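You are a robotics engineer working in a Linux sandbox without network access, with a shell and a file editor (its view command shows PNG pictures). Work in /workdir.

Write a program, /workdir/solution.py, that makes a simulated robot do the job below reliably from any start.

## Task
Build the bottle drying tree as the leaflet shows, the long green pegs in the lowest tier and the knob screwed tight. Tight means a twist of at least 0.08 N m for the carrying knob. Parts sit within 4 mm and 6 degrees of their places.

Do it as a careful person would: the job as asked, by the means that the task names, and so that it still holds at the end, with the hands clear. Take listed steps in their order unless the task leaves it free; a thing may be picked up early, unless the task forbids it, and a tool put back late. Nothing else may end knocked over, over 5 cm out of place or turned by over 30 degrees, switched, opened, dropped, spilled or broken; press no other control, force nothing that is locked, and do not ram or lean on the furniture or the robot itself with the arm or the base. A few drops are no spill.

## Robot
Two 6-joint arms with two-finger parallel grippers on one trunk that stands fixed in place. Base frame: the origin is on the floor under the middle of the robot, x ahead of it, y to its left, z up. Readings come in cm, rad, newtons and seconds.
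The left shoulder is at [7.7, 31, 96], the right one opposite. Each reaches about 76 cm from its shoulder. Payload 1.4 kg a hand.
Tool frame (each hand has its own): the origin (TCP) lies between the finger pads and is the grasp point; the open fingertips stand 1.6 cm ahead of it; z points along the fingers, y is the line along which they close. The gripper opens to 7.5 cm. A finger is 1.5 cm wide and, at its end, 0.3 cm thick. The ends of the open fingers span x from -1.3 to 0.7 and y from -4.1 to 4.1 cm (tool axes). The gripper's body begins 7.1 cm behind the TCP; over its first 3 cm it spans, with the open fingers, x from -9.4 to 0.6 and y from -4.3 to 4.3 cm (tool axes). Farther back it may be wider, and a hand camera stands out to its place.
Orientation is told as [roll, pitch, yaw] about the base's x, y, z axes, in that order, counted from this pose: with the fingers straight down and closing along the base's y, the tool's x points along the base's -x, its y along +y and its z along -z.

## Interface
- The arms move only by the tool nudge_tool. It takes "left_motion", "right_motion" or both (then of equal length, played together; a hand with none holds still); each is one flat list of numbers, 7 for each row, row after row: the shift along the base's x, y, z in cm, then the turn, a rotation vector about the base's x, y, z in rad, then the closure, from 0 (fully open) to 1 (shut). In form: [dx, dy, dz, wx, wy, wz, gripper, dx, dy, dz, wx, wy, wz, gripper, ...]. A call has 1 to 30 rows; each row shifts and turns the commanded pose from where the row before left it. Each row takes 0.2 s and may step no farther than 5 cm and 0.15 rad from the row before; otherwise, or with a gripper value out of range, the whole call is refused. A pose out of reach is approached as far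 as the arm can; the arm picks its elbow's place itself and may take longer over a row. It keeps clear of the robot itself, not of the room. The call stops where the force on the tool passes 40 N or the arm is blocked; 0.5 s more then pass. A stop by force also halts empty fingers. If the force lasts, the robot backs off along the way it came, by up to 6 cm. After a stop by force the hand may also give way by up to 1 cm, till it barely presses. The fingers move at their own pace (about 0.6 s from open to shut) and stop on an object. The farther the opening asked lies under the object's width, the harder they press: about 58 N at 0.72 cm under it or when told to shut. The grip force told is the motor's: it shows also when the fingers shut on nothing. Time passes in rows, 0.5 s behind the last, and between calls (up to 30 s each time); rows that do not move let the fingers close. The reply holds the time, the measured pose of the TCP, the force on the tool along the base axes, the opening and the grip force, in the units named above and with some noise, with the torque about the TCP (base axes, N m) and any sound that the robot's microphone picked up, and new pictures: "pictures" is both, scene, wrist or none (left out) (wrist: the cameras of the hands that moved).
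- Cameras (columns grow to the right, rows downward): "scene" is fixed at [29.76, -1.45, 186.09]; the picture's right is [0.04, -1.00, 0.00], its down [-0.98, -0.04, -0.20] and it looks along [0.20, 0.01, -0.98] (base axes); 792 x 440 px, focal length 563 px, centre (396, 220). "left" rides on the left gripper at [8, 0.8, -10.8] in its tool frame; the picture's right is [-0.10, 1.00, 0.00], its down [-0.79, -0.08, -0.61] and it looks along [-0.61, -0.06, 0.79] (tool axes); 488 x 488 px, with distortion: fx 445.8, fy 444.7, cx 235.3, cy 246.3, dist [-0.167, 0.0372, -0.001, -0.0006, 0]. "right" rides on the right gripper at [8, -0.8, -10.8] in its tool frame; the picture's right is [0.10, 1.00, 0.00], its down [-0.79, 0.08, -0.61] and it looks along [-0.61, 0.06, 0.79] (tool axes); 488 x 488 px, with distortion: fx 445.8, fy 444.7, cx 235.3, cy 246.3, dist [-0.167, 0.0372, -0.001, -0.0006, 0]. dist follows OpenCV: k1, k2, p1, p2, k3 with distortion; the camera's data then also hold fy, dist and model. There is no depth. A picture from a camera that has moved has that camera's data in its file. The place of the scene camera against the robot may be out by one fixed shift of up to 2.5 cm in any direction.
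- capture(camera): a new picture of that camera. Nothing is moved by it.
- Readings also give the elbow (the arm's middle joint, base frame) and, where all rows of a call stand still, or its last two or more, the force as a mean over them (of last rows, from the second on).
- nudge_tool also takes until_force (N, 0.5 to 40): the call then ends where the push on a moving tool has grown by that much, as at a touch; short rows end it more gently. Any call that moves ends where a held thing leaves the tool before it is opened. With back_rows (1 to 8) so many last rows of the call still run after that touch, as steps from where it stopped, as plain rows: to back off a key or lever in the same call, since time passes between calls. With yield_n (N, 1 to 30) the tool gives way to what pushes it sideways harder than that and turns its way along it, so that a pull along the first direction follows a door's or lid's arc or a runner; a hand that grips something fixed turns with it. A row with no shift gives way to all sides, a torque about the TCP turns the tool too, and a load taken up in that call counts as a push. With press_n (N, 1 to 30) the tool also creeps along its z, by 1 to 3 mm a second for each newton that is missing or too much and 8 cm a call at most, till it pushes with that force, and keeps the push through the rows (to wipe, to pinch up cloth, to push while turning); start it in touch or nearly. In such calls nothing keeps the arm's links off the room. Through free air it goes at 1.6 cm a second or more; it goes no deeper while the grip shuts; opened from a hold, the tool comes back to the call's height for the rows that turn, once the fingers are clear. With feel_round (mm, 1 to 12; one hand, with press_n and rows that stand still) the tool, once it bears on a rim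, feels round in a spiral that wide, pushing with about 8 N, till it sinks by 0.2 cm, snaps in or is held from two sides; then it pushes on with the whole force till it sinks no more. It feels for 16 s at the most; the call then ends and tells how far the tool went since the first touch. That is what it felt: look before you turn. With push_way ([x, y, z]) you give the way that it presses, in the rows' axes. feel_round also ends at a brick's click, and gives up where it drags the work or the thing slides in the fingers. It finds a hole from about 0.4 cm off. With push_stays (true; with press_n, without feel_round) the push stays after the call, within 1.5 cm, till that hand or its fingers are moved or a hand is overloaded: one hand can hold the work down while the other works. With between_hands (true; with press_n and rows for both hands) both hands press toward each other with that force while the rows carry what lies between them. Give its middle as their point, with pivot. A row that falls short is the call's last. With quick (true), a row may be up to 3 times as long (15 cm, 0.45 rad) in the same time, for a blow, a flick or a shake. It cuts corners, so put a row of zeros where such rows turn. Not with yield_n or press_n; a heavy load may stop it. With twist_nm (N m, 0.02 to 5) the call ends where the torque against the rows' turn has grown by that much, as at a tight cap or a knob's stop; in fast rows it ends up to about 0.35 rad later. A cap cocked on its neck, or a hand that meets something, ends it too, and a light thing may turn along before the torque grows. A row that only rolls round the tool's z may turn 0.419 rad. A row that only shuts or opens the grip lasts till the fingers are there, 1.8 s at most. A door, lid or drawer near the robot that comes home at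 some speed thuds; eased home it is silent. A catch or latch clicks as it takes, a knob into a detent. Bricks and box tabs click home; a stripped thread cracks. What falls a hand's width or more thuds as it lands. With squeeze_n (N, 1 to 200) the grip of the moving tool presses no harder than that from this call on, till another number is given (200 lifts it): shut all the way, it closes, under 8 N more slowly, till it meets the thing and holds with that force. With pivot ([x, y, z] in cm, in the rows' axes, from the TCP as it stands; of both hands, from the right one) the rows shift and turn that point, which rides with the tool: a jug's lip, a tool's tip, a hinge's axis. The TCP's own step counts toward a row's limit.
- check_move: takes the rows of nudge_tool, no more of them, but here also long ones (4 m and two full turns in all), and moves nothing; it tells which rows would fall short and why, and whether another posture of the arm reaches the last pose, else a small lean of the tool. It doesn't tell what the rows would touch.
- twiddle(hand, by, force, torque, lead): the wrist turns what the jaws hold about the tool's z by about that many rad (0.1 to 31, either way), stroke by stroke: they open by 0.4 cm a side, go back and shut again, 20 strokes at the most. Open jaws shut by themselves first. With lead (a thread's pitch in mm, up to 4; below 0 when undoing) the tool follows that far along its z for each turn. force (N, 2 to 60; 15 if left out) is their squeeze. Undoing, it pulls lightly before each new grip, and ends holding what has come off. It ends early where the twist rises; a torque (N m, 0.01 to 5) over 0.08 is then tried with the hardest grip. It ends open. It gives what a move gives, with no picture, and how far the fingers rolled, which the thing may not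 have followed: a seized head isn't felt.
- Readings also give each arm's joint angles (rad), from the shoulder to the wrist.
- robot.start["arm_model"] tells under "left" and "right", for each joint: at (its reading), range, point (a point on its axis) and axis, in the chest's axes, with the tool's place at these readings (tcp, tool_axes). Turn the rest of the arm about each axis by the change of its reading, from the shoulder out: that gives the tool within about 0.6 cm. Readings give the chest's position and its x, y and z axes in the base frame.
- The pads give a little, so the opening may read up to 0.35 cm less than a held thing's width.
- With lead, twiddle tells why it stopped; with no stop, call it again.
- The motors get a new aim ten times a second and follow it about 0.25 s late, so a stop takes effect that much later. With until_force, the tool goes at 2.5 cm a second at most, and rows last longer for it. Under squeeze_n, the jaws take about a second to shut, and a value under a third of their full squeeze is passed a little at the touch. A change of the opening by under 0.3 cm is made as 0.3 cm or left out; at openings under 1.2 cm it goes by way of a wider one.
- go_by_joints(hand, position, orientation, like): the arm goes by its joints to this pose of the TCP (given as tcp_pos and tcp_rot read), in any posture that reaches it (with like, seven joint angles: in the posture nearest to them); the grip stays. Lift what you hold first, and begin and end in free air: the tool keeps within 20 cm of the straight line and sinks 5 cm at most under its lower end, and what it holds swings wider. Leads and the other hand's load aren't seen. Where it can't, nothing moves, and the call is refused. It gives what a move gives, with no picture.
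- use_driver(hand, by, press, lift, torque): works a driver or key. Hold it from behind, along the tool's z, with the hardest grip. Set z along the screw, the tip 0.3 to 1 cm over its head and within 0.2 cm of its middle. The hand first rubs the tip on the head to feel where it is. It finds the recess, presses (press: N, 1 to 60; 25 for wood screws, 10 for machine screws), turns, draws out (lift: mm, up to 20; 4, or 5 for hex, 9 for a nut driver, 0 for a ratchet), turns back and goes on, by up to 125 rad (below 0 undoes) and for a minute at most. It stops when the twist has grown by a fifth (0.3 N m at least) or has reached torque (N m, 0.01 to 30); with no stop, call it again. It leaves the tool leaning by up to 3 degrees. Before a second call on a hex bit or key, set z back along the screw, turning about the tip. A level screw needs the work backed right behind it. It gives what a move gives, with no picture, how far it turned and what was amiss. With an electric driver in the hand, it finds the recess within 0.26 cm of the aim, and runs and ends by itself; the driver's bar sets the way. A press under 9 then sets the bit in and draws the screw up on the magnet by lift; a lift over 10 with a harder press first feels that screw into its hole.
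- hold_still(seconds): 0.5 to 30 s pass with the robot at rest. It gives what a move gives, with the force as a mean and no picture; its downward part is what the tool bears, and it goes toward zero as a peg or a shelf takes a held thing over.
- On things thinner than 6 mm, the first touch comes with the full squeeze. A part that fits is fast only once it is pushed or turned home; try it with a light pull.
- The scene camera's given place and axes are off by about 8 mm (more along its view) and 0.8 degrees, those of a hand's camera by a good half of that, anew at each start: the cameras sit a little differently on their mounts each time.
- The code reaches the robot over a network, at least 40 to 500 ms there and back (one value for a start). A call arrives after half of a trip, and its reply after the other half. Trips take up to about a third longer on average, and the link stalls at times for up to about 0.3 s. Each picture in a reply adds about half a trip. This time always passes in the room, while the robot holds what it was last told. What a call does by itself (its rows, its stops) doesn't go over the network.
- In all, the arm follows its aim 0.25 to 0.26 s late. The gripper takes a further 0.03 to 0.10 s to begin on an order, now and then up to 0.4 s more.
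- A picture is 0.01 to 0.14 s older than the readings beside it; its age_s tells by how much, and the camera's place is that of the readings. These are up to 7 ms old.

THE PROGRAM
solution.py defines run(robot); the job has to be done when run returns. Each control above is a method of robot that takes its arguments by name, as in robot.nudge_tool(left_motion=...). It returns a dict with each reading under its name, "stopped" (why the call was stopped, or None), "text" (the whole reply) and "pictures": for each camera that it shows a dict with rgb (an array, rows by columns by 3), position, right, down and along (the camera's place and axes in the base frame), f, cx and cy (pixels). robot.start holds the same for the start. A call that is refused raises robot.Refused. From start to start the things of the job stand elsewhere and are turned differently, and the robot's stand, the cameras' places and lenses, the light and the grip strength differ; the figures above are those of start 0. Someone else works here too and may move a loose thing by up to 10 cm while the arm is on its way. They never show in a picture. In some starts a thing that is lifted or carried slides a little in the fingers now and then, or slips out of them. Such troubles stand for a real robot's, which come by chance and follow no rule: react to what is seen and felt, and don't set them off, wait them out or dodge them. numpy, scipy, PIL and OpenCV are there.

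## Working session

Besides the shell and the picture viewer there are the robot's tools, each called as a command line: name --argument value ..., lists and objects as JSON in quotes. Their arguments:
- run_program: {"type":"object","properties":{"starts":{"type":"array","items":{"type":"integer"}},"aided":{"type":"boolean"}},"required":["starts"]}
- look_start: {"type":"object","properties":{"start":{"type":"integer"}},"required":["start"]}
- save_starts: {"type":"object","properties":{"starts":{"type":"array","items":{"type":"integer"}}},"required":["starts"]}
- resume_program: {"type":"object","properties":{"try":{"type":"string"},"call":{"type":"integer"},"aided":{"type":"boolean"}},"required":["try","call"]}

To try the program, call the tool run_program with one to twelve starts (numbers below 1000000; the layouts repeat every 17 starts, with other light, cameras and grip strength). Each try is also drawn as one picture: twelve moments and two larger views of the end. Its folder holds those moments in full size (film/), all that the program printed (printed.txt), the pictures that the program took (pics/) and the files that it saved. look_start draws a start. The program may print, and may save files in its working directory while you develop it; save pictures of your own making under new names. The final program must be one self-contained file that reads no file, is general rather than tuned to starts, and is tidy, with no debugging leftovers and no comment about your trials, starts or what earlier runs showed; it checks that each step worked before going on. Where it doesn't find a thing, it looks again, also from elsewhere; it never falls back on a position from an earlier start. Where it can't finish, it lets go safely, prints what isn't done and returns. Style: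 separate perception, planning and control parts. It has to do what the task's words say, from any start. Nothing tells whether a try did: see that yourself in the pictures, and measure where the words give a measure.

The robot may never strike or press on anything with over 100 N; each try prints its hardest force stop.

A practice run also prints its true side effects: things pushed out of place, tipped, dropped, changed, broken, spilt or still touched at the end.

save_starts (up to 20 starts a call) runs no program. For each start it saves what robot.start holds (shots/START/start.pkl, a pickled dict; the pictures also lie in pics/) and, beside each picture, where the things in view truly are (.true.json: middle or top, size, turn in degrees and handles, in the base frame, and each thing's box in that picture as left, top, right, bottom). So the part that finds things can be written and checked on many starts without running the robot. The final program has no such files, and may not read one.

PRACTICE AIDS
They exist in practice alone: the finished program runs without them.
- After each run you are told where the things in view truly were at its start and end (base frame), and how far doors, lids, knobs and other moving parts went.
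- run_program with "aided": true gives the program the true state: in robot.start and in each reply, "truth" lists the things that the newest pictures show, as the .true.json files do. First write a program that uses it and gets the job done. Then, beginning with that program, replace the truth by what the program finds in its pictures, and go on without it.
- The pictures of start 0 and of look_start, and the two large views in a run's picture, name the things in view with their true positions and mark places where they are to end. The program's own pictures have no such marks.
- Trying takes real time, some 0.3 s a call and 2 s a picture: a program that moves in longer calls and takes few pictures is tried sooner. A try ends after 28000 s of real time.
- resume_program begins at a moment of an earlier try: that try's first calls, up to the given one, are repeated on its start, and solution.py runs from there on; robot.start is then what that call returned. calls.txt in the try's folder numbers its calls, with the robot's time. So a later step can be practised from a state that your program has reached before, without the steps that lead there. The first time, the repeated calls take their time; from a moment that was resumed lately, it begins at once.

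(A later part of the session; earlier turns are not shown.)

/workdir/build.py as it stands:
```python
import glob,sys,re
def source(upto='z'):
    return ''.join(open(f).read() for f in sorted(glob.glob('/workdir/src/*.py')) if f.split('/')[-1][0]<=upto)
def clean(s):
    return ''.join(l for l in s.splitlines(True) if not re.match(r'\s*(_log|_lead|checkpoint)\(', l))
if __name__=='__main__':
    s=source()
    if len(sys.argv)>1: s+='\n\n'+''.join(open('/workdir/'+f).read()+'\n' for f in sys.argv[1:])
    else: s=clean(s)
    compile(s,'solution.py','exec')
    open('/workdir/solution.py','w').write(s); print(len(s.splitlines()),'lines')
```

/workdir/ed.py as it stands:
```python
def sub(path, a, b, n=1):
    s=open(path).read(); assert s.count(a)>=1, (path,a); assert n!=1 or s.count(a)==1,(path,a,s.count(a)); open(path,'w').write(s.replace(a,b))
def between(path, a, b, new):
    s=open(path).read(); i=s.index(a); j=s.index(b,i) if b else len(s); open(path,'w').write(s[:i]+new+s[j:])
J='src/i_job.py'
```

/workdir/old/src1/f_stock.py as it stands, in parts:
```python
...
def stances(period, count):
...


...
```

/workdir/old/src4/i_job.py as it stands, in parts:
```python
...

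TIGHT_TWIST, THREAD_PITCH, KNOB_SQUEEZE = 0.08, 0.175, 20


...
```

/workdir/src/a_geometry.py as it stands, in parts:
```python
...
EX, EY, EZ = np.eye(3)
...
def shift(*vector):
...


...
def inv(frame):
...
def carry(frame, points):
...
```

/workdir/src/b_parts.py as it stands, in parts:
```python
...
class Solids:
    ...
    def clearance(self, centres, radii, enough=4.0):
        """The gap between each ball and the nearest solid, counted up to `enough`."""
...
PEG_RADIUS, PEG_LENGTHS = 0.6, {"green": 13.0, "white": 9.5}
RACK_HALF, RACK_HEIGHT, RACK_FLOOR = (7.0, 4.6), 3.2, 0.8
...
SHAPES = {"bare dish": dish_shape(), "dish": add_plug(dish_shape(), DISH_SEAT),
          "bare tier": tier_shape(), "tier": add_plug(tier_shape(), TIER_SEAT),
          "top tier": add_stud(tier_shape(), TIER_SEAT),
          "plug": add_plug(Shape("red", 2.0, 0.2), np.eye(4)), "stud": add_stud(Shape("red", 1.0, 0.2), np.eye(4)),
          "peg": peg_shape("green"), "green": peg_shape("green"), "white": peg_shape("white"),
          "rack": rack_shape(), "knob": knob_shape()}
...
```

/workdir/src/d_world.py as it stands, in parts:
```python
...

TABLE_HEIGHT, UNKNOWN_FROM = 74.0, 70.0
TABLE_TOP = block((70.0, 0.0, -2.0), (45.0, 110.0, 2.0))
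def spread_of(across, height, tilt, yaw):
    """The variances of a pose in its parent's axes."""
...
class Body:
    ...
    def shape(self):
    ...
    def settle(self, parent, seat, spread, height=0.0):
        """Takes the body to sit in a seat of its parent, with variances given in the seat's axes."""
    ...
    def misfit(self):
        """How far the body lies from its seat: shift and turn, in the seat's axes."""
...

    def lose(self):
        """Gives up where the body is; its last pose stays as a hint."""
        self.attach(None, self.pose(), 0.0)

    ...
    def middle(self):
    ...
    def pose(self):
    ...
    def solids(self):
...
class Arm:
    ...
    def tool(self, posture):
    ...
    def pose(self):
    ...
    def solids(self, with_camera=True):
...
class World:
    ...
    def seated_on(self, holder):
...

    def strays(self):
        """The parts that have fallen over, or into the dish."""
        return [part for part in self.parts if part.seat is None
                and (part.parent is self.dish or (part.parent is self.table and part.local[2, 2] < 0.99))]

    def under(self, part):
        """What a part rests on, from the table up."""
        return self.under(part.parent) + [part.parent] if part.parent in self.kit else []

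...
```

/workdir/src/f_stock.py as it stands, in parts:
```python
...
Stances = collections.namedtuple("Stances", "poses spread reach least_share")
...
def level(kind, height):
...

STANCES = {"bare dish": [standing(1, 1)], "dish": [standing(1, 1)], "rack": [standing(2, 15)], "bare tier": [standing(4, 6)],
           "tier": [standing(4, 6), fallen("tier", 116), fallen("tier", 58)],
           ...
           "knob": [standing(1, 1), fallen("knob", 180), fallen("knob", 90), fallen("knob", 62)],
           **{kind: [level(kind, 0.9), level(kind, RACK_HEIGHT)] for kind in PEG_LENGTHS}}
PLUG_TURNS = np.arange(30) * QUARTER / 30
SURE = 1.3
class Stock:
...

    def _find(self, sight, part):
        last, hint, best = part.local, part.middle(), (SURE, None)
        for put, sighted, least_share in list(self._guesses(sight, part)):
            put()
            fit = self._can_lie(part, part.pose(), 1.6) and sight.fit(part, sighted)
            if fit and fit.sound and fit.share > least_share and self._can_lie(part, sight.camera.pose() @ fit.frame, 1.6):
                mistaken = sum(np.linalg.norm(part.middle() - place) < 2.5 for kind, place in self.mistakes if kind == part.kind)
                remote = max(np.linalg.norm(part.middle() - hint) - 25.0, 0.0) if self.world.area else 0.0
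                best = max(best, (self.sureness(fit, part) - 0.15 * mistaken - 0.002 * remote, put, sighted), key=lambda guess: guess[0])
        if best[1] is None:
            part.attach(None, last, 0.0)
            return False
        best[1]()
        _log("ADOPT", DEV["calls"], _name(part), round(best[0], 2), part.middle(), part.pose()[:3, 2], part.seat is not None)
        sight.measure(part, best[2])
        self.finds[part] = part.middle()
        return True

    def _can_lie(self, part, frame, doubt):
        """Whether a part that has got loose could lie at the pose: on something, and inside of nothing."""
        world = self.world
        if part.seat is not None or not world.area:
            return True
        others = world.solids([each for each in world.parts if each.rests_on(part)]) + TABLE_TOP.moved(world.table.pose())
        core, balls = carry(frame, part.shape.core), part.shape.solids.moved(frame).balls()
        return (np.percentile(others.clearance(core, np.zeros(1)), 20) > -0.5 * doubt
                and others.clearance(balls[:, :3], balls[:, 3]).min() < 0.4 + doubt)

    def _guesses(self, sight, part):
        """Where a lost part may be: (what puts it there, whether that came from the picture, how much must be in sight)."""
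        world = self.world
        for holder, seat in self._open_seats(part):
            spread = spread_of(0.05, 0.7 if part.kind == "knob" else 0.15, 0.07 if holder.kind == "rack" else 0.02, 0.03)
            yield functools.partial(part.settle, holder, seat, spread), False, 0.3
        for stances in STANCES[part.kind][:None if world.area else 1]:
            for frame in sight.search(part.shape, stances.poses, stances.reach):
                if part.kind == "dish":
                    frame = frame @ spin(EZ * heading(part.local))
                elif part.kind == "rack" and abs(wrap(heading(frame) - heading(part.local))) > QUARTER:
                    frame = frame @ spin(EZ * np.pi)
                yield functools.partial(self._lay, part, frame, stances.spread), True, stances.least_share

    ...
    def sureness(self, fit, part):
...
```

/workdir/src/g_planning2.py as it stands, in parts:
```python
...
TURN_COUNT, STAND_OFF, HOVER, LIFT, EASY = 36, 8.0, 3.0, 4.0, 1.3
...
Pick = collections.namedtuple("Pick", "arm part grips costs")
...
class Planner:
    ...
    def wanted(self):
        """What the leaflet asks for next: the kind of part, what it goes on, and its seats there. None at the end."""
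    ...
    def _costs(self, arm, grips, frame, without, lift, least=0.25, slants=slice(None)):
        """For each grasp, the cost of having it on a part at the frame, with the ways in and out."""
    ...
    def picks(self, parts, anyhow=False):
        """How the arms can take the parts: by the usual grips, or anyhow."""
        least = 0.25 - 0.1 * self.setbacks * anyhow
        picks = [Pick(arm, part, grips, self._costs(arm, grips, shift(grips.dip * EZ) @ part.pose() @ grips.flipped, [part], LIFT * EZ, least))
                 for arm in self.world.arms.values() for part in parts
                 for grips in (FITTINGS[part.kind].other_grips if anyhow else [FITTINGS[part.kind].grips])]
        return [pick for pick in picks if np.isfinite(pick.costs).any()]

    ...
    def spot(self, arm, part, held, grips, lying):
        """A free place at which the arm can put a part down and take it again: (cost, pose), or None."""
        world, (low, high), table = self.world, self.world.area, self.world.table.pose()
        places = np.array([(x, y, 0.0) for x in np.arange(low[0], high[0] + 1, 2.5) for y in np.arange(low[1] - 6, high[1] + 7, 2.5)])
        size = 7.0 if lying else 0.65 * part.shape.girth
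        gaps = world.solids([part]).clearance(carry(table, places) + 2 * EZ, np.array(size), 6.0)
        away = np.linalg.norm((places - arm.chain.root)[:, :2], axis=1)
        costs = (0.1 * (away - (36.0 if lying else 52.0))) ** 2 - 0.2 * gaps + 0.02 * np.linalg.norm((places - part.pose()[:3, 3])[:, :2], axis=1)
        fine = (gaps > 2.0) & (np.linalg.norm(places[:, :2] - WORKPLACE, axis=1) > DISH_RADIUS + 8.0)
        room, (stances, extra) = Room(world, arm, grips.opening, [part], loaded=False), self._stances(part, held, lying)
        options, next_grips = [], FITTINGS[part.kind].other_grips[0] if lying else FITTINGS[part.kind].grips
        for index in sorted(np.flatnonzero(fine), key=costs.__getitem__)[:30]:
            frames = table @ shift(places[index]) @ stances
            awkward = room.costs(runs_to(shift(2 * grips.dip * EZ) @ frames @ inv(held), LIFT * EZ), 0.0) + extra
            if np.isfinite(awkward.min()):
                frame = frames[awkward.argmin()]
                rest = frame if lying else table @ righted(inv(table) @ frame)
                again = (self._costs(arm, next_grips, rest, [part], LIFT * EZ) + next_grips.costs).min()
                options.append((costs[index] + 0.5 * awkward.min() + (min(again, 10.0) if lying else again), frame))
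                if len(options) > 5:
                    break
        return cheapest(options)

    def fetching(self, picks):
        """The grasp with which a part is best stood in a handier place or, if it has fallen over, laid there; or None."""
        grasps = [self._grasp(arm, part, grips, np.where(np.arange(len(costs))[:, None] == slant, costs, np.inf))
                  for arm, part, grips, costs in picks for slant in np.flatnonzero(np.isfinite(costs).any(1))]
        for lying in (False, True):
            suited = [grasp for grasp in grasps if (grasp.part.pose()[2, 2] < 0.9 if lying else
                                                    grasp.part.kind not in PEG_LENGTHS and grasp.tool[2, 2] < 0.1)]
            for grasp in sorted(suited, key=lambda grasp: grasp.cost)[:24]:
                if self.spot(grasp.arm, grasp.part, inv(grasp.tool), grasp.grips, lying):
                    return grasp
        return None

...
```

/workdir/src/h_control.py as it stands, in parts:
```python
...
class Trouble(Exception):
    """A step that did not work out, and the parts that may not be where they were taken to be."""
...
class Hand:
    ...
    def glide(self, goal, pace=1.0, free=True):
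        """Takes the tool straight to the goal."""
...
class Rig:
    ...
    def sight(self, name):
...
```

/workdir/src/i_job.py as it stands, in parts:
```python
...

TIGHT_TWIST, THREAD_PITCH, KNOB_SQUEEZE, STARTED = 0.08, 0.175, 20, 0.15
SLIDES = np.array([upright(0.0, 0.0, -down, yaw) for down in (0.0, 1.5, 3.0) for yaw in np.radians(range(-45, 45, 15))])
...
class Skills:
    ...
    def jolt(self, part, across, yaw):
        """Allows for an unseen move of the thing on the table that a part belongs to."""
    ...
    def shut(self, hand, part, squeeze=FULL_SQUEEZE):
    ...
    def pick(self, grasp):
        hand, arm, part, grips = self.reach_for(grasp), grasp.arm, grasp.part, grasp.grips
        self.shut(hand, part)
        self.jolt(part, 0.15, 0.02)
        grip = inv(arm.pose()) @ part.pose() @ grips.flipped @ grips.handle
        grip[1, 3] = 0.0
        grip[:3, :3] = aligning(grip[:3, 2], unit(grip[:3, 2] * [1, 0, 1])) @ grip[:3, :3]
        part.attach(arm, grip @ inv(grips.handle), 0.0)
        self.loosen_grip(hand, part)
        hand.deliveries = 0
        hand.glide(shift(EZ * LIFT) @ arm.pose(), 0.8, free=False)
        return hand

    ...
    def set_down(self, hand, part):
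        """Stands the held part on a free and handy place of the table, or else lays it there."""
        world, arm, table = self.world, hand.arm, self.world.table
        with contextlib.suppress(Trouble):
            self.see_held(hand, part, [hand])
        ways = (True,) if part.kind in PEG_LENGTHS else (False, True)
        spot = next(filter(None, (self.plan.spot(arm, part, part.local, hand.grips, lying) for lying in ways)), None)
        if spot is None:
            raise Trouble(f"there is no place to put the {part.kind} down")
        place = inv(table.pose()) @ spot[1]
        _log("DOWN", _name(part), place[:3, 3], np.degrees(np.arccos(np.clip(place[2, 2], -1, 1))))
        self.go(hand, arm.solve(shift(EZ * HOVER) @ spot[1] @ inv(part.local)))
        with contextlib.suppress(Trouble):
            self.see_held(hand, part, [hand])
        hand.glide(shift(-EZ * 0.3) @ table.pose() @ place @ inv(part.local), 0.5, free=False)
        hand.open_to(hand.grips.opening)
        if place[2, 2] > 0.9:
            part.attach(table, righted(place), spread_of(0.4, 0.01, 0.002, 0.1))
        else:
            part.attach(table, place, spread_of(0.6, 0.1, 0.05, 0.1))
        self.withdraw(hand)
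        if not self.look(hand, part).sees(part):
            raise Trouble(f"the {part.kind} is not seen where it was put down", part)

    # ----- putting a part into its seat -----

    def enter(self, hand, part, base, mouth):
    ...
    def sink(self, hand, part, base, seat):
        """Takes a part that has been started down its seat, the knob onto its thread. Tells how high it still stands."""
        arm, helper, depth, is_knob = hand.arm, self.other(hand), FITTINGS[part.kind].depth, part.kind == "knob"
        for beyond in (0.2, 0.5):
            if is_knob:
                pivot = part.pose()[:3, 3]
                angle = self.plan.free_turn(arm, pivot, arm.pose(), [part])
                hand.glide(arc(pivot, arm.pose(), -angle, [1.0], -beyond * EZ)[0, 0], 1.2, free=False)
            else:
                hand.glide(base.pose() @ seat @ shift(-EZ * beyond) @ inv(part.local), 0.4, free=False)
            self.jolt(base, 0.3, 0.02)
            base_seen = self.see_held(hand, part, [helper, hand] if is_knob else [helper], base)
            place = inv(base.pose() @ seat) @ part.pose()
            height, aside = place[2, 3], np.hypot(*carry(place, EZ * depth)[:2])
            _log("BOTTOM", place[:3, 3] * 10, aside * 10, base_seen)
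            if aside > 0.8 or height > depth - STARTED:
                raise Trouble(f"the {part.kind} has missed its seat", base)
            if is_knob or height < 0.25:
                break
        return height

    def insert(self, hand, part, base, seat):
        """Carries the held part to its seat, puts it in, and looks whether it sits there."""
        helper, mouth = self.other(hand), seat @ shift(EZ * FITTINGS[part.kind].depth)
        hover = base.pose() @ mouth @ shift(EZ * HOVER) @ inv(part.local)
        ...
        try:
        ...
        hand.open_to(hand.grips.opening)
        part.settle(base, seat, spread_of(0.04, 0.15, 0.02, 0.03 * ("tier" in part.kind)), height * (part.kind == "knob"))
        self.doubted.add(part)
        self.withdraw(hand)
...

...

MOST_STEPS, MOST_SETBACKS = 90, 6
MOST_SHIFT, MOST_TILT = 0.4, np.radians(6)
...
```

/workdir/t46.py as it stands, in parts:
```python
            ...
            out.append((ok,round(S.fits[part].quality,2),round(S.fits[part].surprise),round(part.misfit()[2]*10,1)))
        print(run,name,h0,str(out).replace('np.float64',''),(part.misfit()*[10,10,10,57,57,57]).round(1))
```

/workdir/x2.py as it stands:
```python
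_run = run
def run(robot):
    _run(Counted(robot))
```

```bash
cd /workdir && python3 - <<'E'
from ed import *
G='src/g_planning2.py'; F='src/f_stock.py'; W='src/d_world.py'
# proud parts
between(W,'    def strays(self):','    def under(self','''    def strays(self):
        """The parts that are out of place: fallen over, in the dish, out of their racks, or stuck short of their seats."""
        loose = [part for part in self.parts if part.seat is None and not isinstance(part.parent, Arm)
                 and (part.parent is self.dish or part.local[2, 2] < 0.99 or part.kind in PEG_LENGTHS)]
        return loose + [part for part in self.parts if part.seat is not None and part.kind != "knob"
                        and part.misfit()[2] > PROUD and not self.seated_on(part)]

''')
sub(W,'TABLE_HEIGHT, UNKNOWN_FROM = 74.0, 70.0','TABLE_HEIGHT, UNKNOWN_FROM, PROUD = 74.0, 70.0, 0.3')
sub(W,'''    def lose(self):''','''    def way_out(self):
        return EZ if self.seat is None else (self.parent.pose() @ self.seat)[:3, 2]

    def lose(self):''')
between(G,'        picks = [Pick(arm, part, grips, self._costs(','                 for arm in self.world.arms.values() for part in parts','''        picks = [Pick(arm, part, grips, self._costs(arm, grips, shift(grips.dip * EZ) @ part.pose() @ grips.flipped, [part],
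                                                    LIFT * part.way_out(), least))
''')
sub(J,'''        self.shut(hand, part)
        self.jolt(part, 0.15, 0.02)
        grip = inv(arm.pose()) @ part.pose() @ grips.flipped @ grips.handle
''','''        self.shut(hand, part)
        self.jolt(part, 0.15, 0.02)
        lift, grip = LIFT * part.way_out(), inv(arm.pose()) @ part.pose() @ grips.flipped @ grips.handle
''')
sub(J,"hand.glide(shift(EZ * LIFT) @ arm.pose(), 0.8, free=False)","hand.glide(shift(lift) @ arm.pose(), 0.8, free=False)")
sub(J,'''            if is_knob or height < 0.25:
                break
        return height
''','''            if is_knob or height < 0.25:
                return height
        if height > depth - WELL_IN:
            raise Trouble(f"the {part.kind} sticks in the mouth of its seat", base)
        return height
''')
sub(J,"TIGHT_TWIST, THREAD_PITCH, KNOB_SQUEEZE, STARTED = 0.08, 0.175, 20, 0.15","TIGHT_TWIST, THREAD_PITCH, KNOB_SQUEEZE = 0.08, 0.175, 20\nSTARTED, WELL_IN = 0.15, 0.8")
sub(J,'''        part.settle(base, seat, spread_of(0.04, 0.15, 0.02, 0.03 * ("tier" in part.kind)), height * (part.kind == "knob"))
''','''        drop = 0.0 if part.kind == "knob" else height / 2
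        part.settle(base, seat, spread_of(0.04, 0.15 + abs(drop), 0.02 + 0.06 * abs(drop), 0.03 * ("tier" in part.kind)), height - drop)
''')
# finding
sub(F,'''STANCES = {"bare dish"''','''def on_end(height):
    return Stances(shift(height * EZ)[None], spread_of(4.0, 0.2, 0.01, 0.001), 77.0, 0.4)


STANCES = {"bare dish"''')
sub(F,"[level(kind, 0.9), level(kind, RACK_HEIGHT)] for kind","[level(kind, 0.9), level(kind, RACK_HEIGHT), on_end(0.0), on_end(RACK_HEIGHT)] for kind")
sub(F,'''            spread = spread_of(0.05, 0.7 if part.kind == "knob" else 0.15, 0.07 if holder.kind == "rack" else 0.02, 0.03)
            yield functools.partial(part.settle, holder, seat, spread), False, 0.3''','''            yield functools.partial(part.settle, holder, seat, spread_of(0.05, 0.6, 0.06, 0.03), 0.4), False, 0.3''')
sub(F,"20) > -0.5 * doubt","20) > 0.4 - 0.7 * doubt")
# laying down
sub(G,"size = 7.0 if lying else 0.65 * part.shape.girth\n        gaps = world.solids([part]).clearance(carry(table, places) + 2 * EZ, np.array(size), 6.0)",
 "size = np.linalg.norm(part.shape.points - part.shape.core.mean(0), axis=1).max()\n        gaps = world.solids([part]).clearance(carry(table, places) + 2 * EZ, size, 6.0)")
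sub(G,"        fine = (gaps > 2.0) &","        costs += self.setbacks * self.random.random(len(costs))\n        fine = (gaps > 2.0) &")
between(G,'''        for lying in (False, True):
            suited''','            for grasp in sorted(suited','''        pressing = [part for part in self.world.strays() if part.parent is self.world.dish or part.kind in (self.wanted() or ())]
        for lying in (False, True):
            suited = [grasp for grasp in grasps
                      if (grasp.part in pressing if lying else grasp.part.kind not in PEG_LENGTHS and grasp.tool[2, 2] < 0.1)]
''')
sub(G,"stood in a handier place or, if it has fallen over, laid there; or None.","stood in a handier place or, if it is astray and can't wait, laid there.")
sub(J,'''            raise Trouble(f"the {part.kind} is not seen where it was put down", part)
''','''            raise Trouble(f"the {part.kind} is not seen where it was put down", part)
        if part in world.strays():
            raise Trouble(f"the {part.kind} could not be stood up")
''')
sub(J,"MOST_STEPS, MOST_SETBACKS = 90, 6","MOST_STEPS, MOST_SETBACKS = 90, 8")
E
grep -n "pressing" src/g_planning2.py; python3 - <<'E'
import sys; sys.path.insert(0,'/workdir')
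from t37 import *
for k in ('tier','knob','green','white'):
    s=SHAPES[k]; print(k,np.linalg.norm(s.points-s.core.mean(0),axis=1).max(), np.percentile(s.core[:,2],20))
E
```

```text
179:        pressing = [part for part in self.world.strays() if part.parent is self.world.dish or part.kind in (self.wanted() or ())]
182:                      if (grasp.part in pressing if lying else grasp.part.kind not in PEG_LENGTHS and grasp.tool[2, 2] < 0.1)]
tier 6.740712204790766 1.4067733371109128
knob 2.6609208932247497 0.8266666666666668
green 6.455214946072671 2.914117647058824
white 4.714583756812472 2.213783783783784
```

```bash
cd /workdir && python3 - <<'E'
from ed import *
G='src/g_planning2.py'
sub(G,'''        pressing = [part for part in self.world.strays() if part.parent is self.world.dish or part.kind in (self.wanted() or ())]
''','''        wanted = self.wanted()
        pressing = [part for part in self.world.strays() if part.parent is self.world.dish or (wanted and wanted[0] == part.kind)]
''')
E
(OMP_NUM_THREADS=1 python3 t38.py 028_start20 > /tmp/a.txt &  OMP_NUM_THREADS=1 python3 t38.py 028_start21 > /tmp/b.txt; wait); cat /tmp/a.txt /tmp/b.txt | sed 's/np.float64//g' | cut -c1-190
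```

```text
028_start207 67 tier truth [[68.2, 48.9, 78.1]] found [('tier', [67.1, 48.6, 77.0], (1.6), (1.0))] 4.7s
028_start207 215 green truth [[50.6, 30.8, 83.7]] found [('green', [50.7, 32.2, 80.4], (1.73), (0.84))] 0.8s
028_start207 344 tier truth [[56.1, 33.9, 76.9]] found [('tier', [54.8, 32.8, 77.6], (1.59), (1.0))] 4.3s
028_start207 430 white truth [[64.1, -14.9, 74.6]] found [('white', [63.5, -14.5, 75.3], (1.52), (1.0))] 6.0s
028_start207 480 white truth [[12.4, -32.5, 0.6]] found [('white', [23.3, 9.7, 78.7], (1.37), (1.0))] 6.2s
028_start207 651 white truth [[13.9, -11.1, 5.2], [12.4, -32.5, 0.6]] found [] 6.3s
028_start208 112 green truth [[54.3, 26.9, 74.6]] found [('green', [51.3, 30.5, 77.5], (1.77), (1.0))] 1.0s
028_start208 411 top tier truth [[71.0, -29.2, 77.0]] found [] 2.3s
028_start208 538 top tier truth [[64.4, -39.8, 78.0]] found [] 2.3s
028_start208 711 knob truth [] found [('knob', [84.2, -60.4, 75.6], (1.53), (1.0))] 3.7s
028_start209 72 tier truth [[54.8, 36.1, 76.9]] found [('tier', [56.5, 36.5, 77.4], (1.64), (1.0))] 4.3s
028_start209 203 green truth [[60.1, 10.5, 74.6]] found [('green', [59.4, 11.2, 75.6], (1.75), (0.9))] 1.6s
028_start209 260 green truth [] found [] 0.5s
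028_start209 307 tier truth [[60.4, 23.9, 76.9]] found [('tier', [60.9, 23.8, 77.3], (1.64), (1.0))] 4.6s
028_start209 355 white truth [] found [('white', [52.1, -28.6, 77.5], (1.6), (0.92))] 5.6s
028_start209 401 white truth [[50.3, -35.3, 80.8]] found [('white', [77.2, -33.2, 81.8], (1.36), (1.0))] 6.0s
028_start209 560 white truth [[51.3, -35.7, 79.5], [44.1, -46.3, 74.6]] found [('white', [44.2, -45.3, 75.2], (1.48), (1.0)), ('white', [43.7, -45.0, 77.4], (1.4), (1.0))] 11.8s
028_start209 628 white truth [[54.9, -30.7, 79.5], [26.1, 26.1, 0.6]] found [('white', [55.3, -29.6, 78.6], (1.55), (0.67)), ('white', [55.0, -29.6, 79.8], (1.56), (0.5))] 10.0s
028_start210 73 tier truth [[69.4, 27.1, 76.9]] found [('tier', [67.7, 26.1, 77.3], (1.65), (1.0))] 4.7s
028_start210 394 white truth [[83.0, -3.7, 74.6]] found [('white', [43.2, -22.6, 81.8], (1.49), (1.0))] 6.8s
028_start210 571 white truth [[47.2, -27.7, 82.0], [83.0, -3.7, 74.6]] found [('white', [47.2, -28.2, 78.6], (1.6), (0.67)), ('white', [43.2, -22.5, 81.8], (1.54), (1.0))] 13.6s
028_start211 114 green truth [[52.0, 3.9, 75.1]] found [] 0.6s
028_start211 183 green truth [[51.5, 7.4, 76.4]] found [('green', [50.7, 8.1, 75.9], (1.72), (0.88))] 1.4s
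028_start211 226 green truth [[60.5, -33.7, 74.6]] found [('green', [58.8, -33.1, 77.6], (1.74), (1.0))] 1.8s
028_start211 271 green truth [[65.5, -37.2, 74.6]] found [('green', [64.4, -36.9, 75.5], (1.73), (0.79))] 1.1s
028_start211 799 white truth [[39.3, 9.9, 74.6]] found [('white', [38.8, 10.6, 75.3], (1.48), (0.86))] 6.2s
028_start211 977 white truth [[40.1, 20.7, 79.6]] found [] 5.8s
028_start211 1093 white truth [[53.4, -27.4, 76.3]] found [('white', [50.4, -26.2, 81.9], (1.6), (1.0))] 6.3s
028_start211 1141 white truth [[45.7, -28.0, 82.0]] found [('white', [45.8, -27.5, 78.7], (1.62), (0.67))] 6.2s
028_start212 69 tier truth [[67.2, 27.4, 78.7]] found [('tier', [66.9, 27.5, 76.6], (1.58), (1.0))] 4.4s
028_start212 129 green truth [[63.7, -22.6, 74.6]] found [('green', [62.4, -22.3, 75.2], (1.73), (0.94))] 1.4s
028_start212 222 green truth [[41.9, -2.1, 84.8], [58.4, 26.3, 74.6]] found [('green', [44.9, -1.6, 78.1], (1.78), (0.6)), ('green', [57.4, 26.1, 75.5], (1.78), (1.0))] 2.5s
028_start212 267 green truth [[41.9, -1.8, 84.8], [50.0, 29.9, 76.8]] found [('green', [44.8, -1.4, 78.1], (1.79), (0.61)), ('green', [50.2, 29.7, 75.3], (1.76), (0.71))] 1.9s
028_start212 316 tier truth [[59.4, 24.3, 78.1]] found [('green', [44.8, -1.4, 78.1], (1.78), (0.71)), ('tier', [59.2, 23.0, 76.7], (1.57), (1.0))] 4.8s
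```

```bash
cd /workdir && python3 - <<'E'
from ed import *
F='src/f_stock.py'
between(F,'    def _find(self, sight, part):','        if best[1] is None:','''    def _find(self, sight, part):
        last, hint, best = part.local, part.middle(), (SURE, None)
        for put, sighted, least_share, rarity in list(self._guesses(sight, part)):
            put()
            doubt = 0.5 + 0.7 * np.sqrt(self.world.cov[part.slot, part.slot][2, 2])
            fit = self._can_lie(part, part.pose(), doubt) and sight.fit(part, sighted)
            if fit and fit.sound and fit.share > least_share and self._can_lie(part, sight.camera.pose() @ fit.frame, 1.6):
                mistaken = sum(np.linalg.norm(part.middle() - place) < 2.5 for kind, place in self.mistakes if kind == part.kind)
                remote = max(np.linalg.norm(part.middle() - hint) - 25.0, 0.0) if self.world.area else 0.0
                merit = self.sureness(fit, part) - 0.03 * rarity - 0.15 * mistaken - 0.002 * remote
                best = max(best, (merit, put, sighted), key=lambda guess: guess[0])
''')
sub(F,'''"""Where a lost part may be: (what puts it there, whether that came from the picture, how much must be in sight)."""''',
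'''"""Where a lost part may be: what puts it there, whether that came from the picture, how much must be in sight,
        and how rare such a stance is."""''')
sub(F,"0.4), False, 0.3","0.4), False, 0.3, 0")
sub(F,"for stances in STANCES[part.kind][:None if world.area else 1]:","for rarity, stances in enumerate(STANCES[part.kind][:None if world.area else 1]):")
sub(F,"True, stances.least_share","True, stances.least_share, rarity")
E
(OMP_NUM_THREADS=1 python3 t38.py 028_start20 > /tmp/a2.txt &  OMP_NUM_THREADS=1 python3 t38.py 028_start21 > /tmp/b2.txt; wait); diff <(cat /tmp/a.txt /tmp/b.txt | sed 's/np.float64//g; s/, ([0-9.]*), ([0-9.]*))/)/g; s/ [0-9.]*s$//') <(cat /tmp/a2.txt /tmp/b2.txt | sed 's/np.float64//g; s/, ([0-9.]*), ([0-9.]*))/)/g; s/ [0-9.]*s$//') | grep '^>' | cut -c1-190
```

```text
> 028_start207 480 white truth [[12.4, -32.5, 0.6]] found []
> 028_start208 112 green truth [[54.3, 26.9, 74.6]] found [('green', [52.7, 28.6, 75.4])]
> 028_start209 401 white truth [[50.3, -35.3, 80.8]] found [('white', [55.1, -25.9, 75.3])]
> 028_start209 628 white truth [[54.9, -30.7, 79.5], [26.1, 26.1, 0.6]] found [('white', [55.0, -29.6, 79.8])]
> 028_start210 571 white truth [[47.2, -27.7, 82.0], [83.0, -3.7, 74.6]] found [('white', [43.2, -22.5, 81.8]), ('white', [46.7, -27.4, 81.8])]
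> 028_start211 226 green truth [[60.5, -33.7, 74.6]] found [('green', [59.3, -33.3, 75.4])]
> 028_start211 1093 white truth [[53.4, -27.4, 76.3]] found [('white', [52.7, -26.7, 75.2])]
> 028_start211 1141 white truth [[45.7, -28.0, 82.0]] found [('white', [59.5, 0.7, 75.9])]
> 028_start212 222 green truth [[41.9, -2.1, 84.8], [58.4, 26.3, 74.6]] found [('green', [57.4, 26.1, 75.5]), ('green', [45.4, -1.5, 75.8])]
> 028_start212 267 green truth [[41.9, -1.8, 84.8], [50.0, 29.9, 76.8]] found [('green', [50.2, 29.7, 75.3]), ('green', [45.3, -1.3, 75.8])]
> 028_start212 316 tier truth [[59.4, 24.3, 78.1]] found [('green', [45.3, -1.3, 75.8]), ('tier', [59.2, 23.0, 76.7])]
```

```bash
cd /workdir && python3 build.py hooks.py x2.py
```

```text
2524 lines
```

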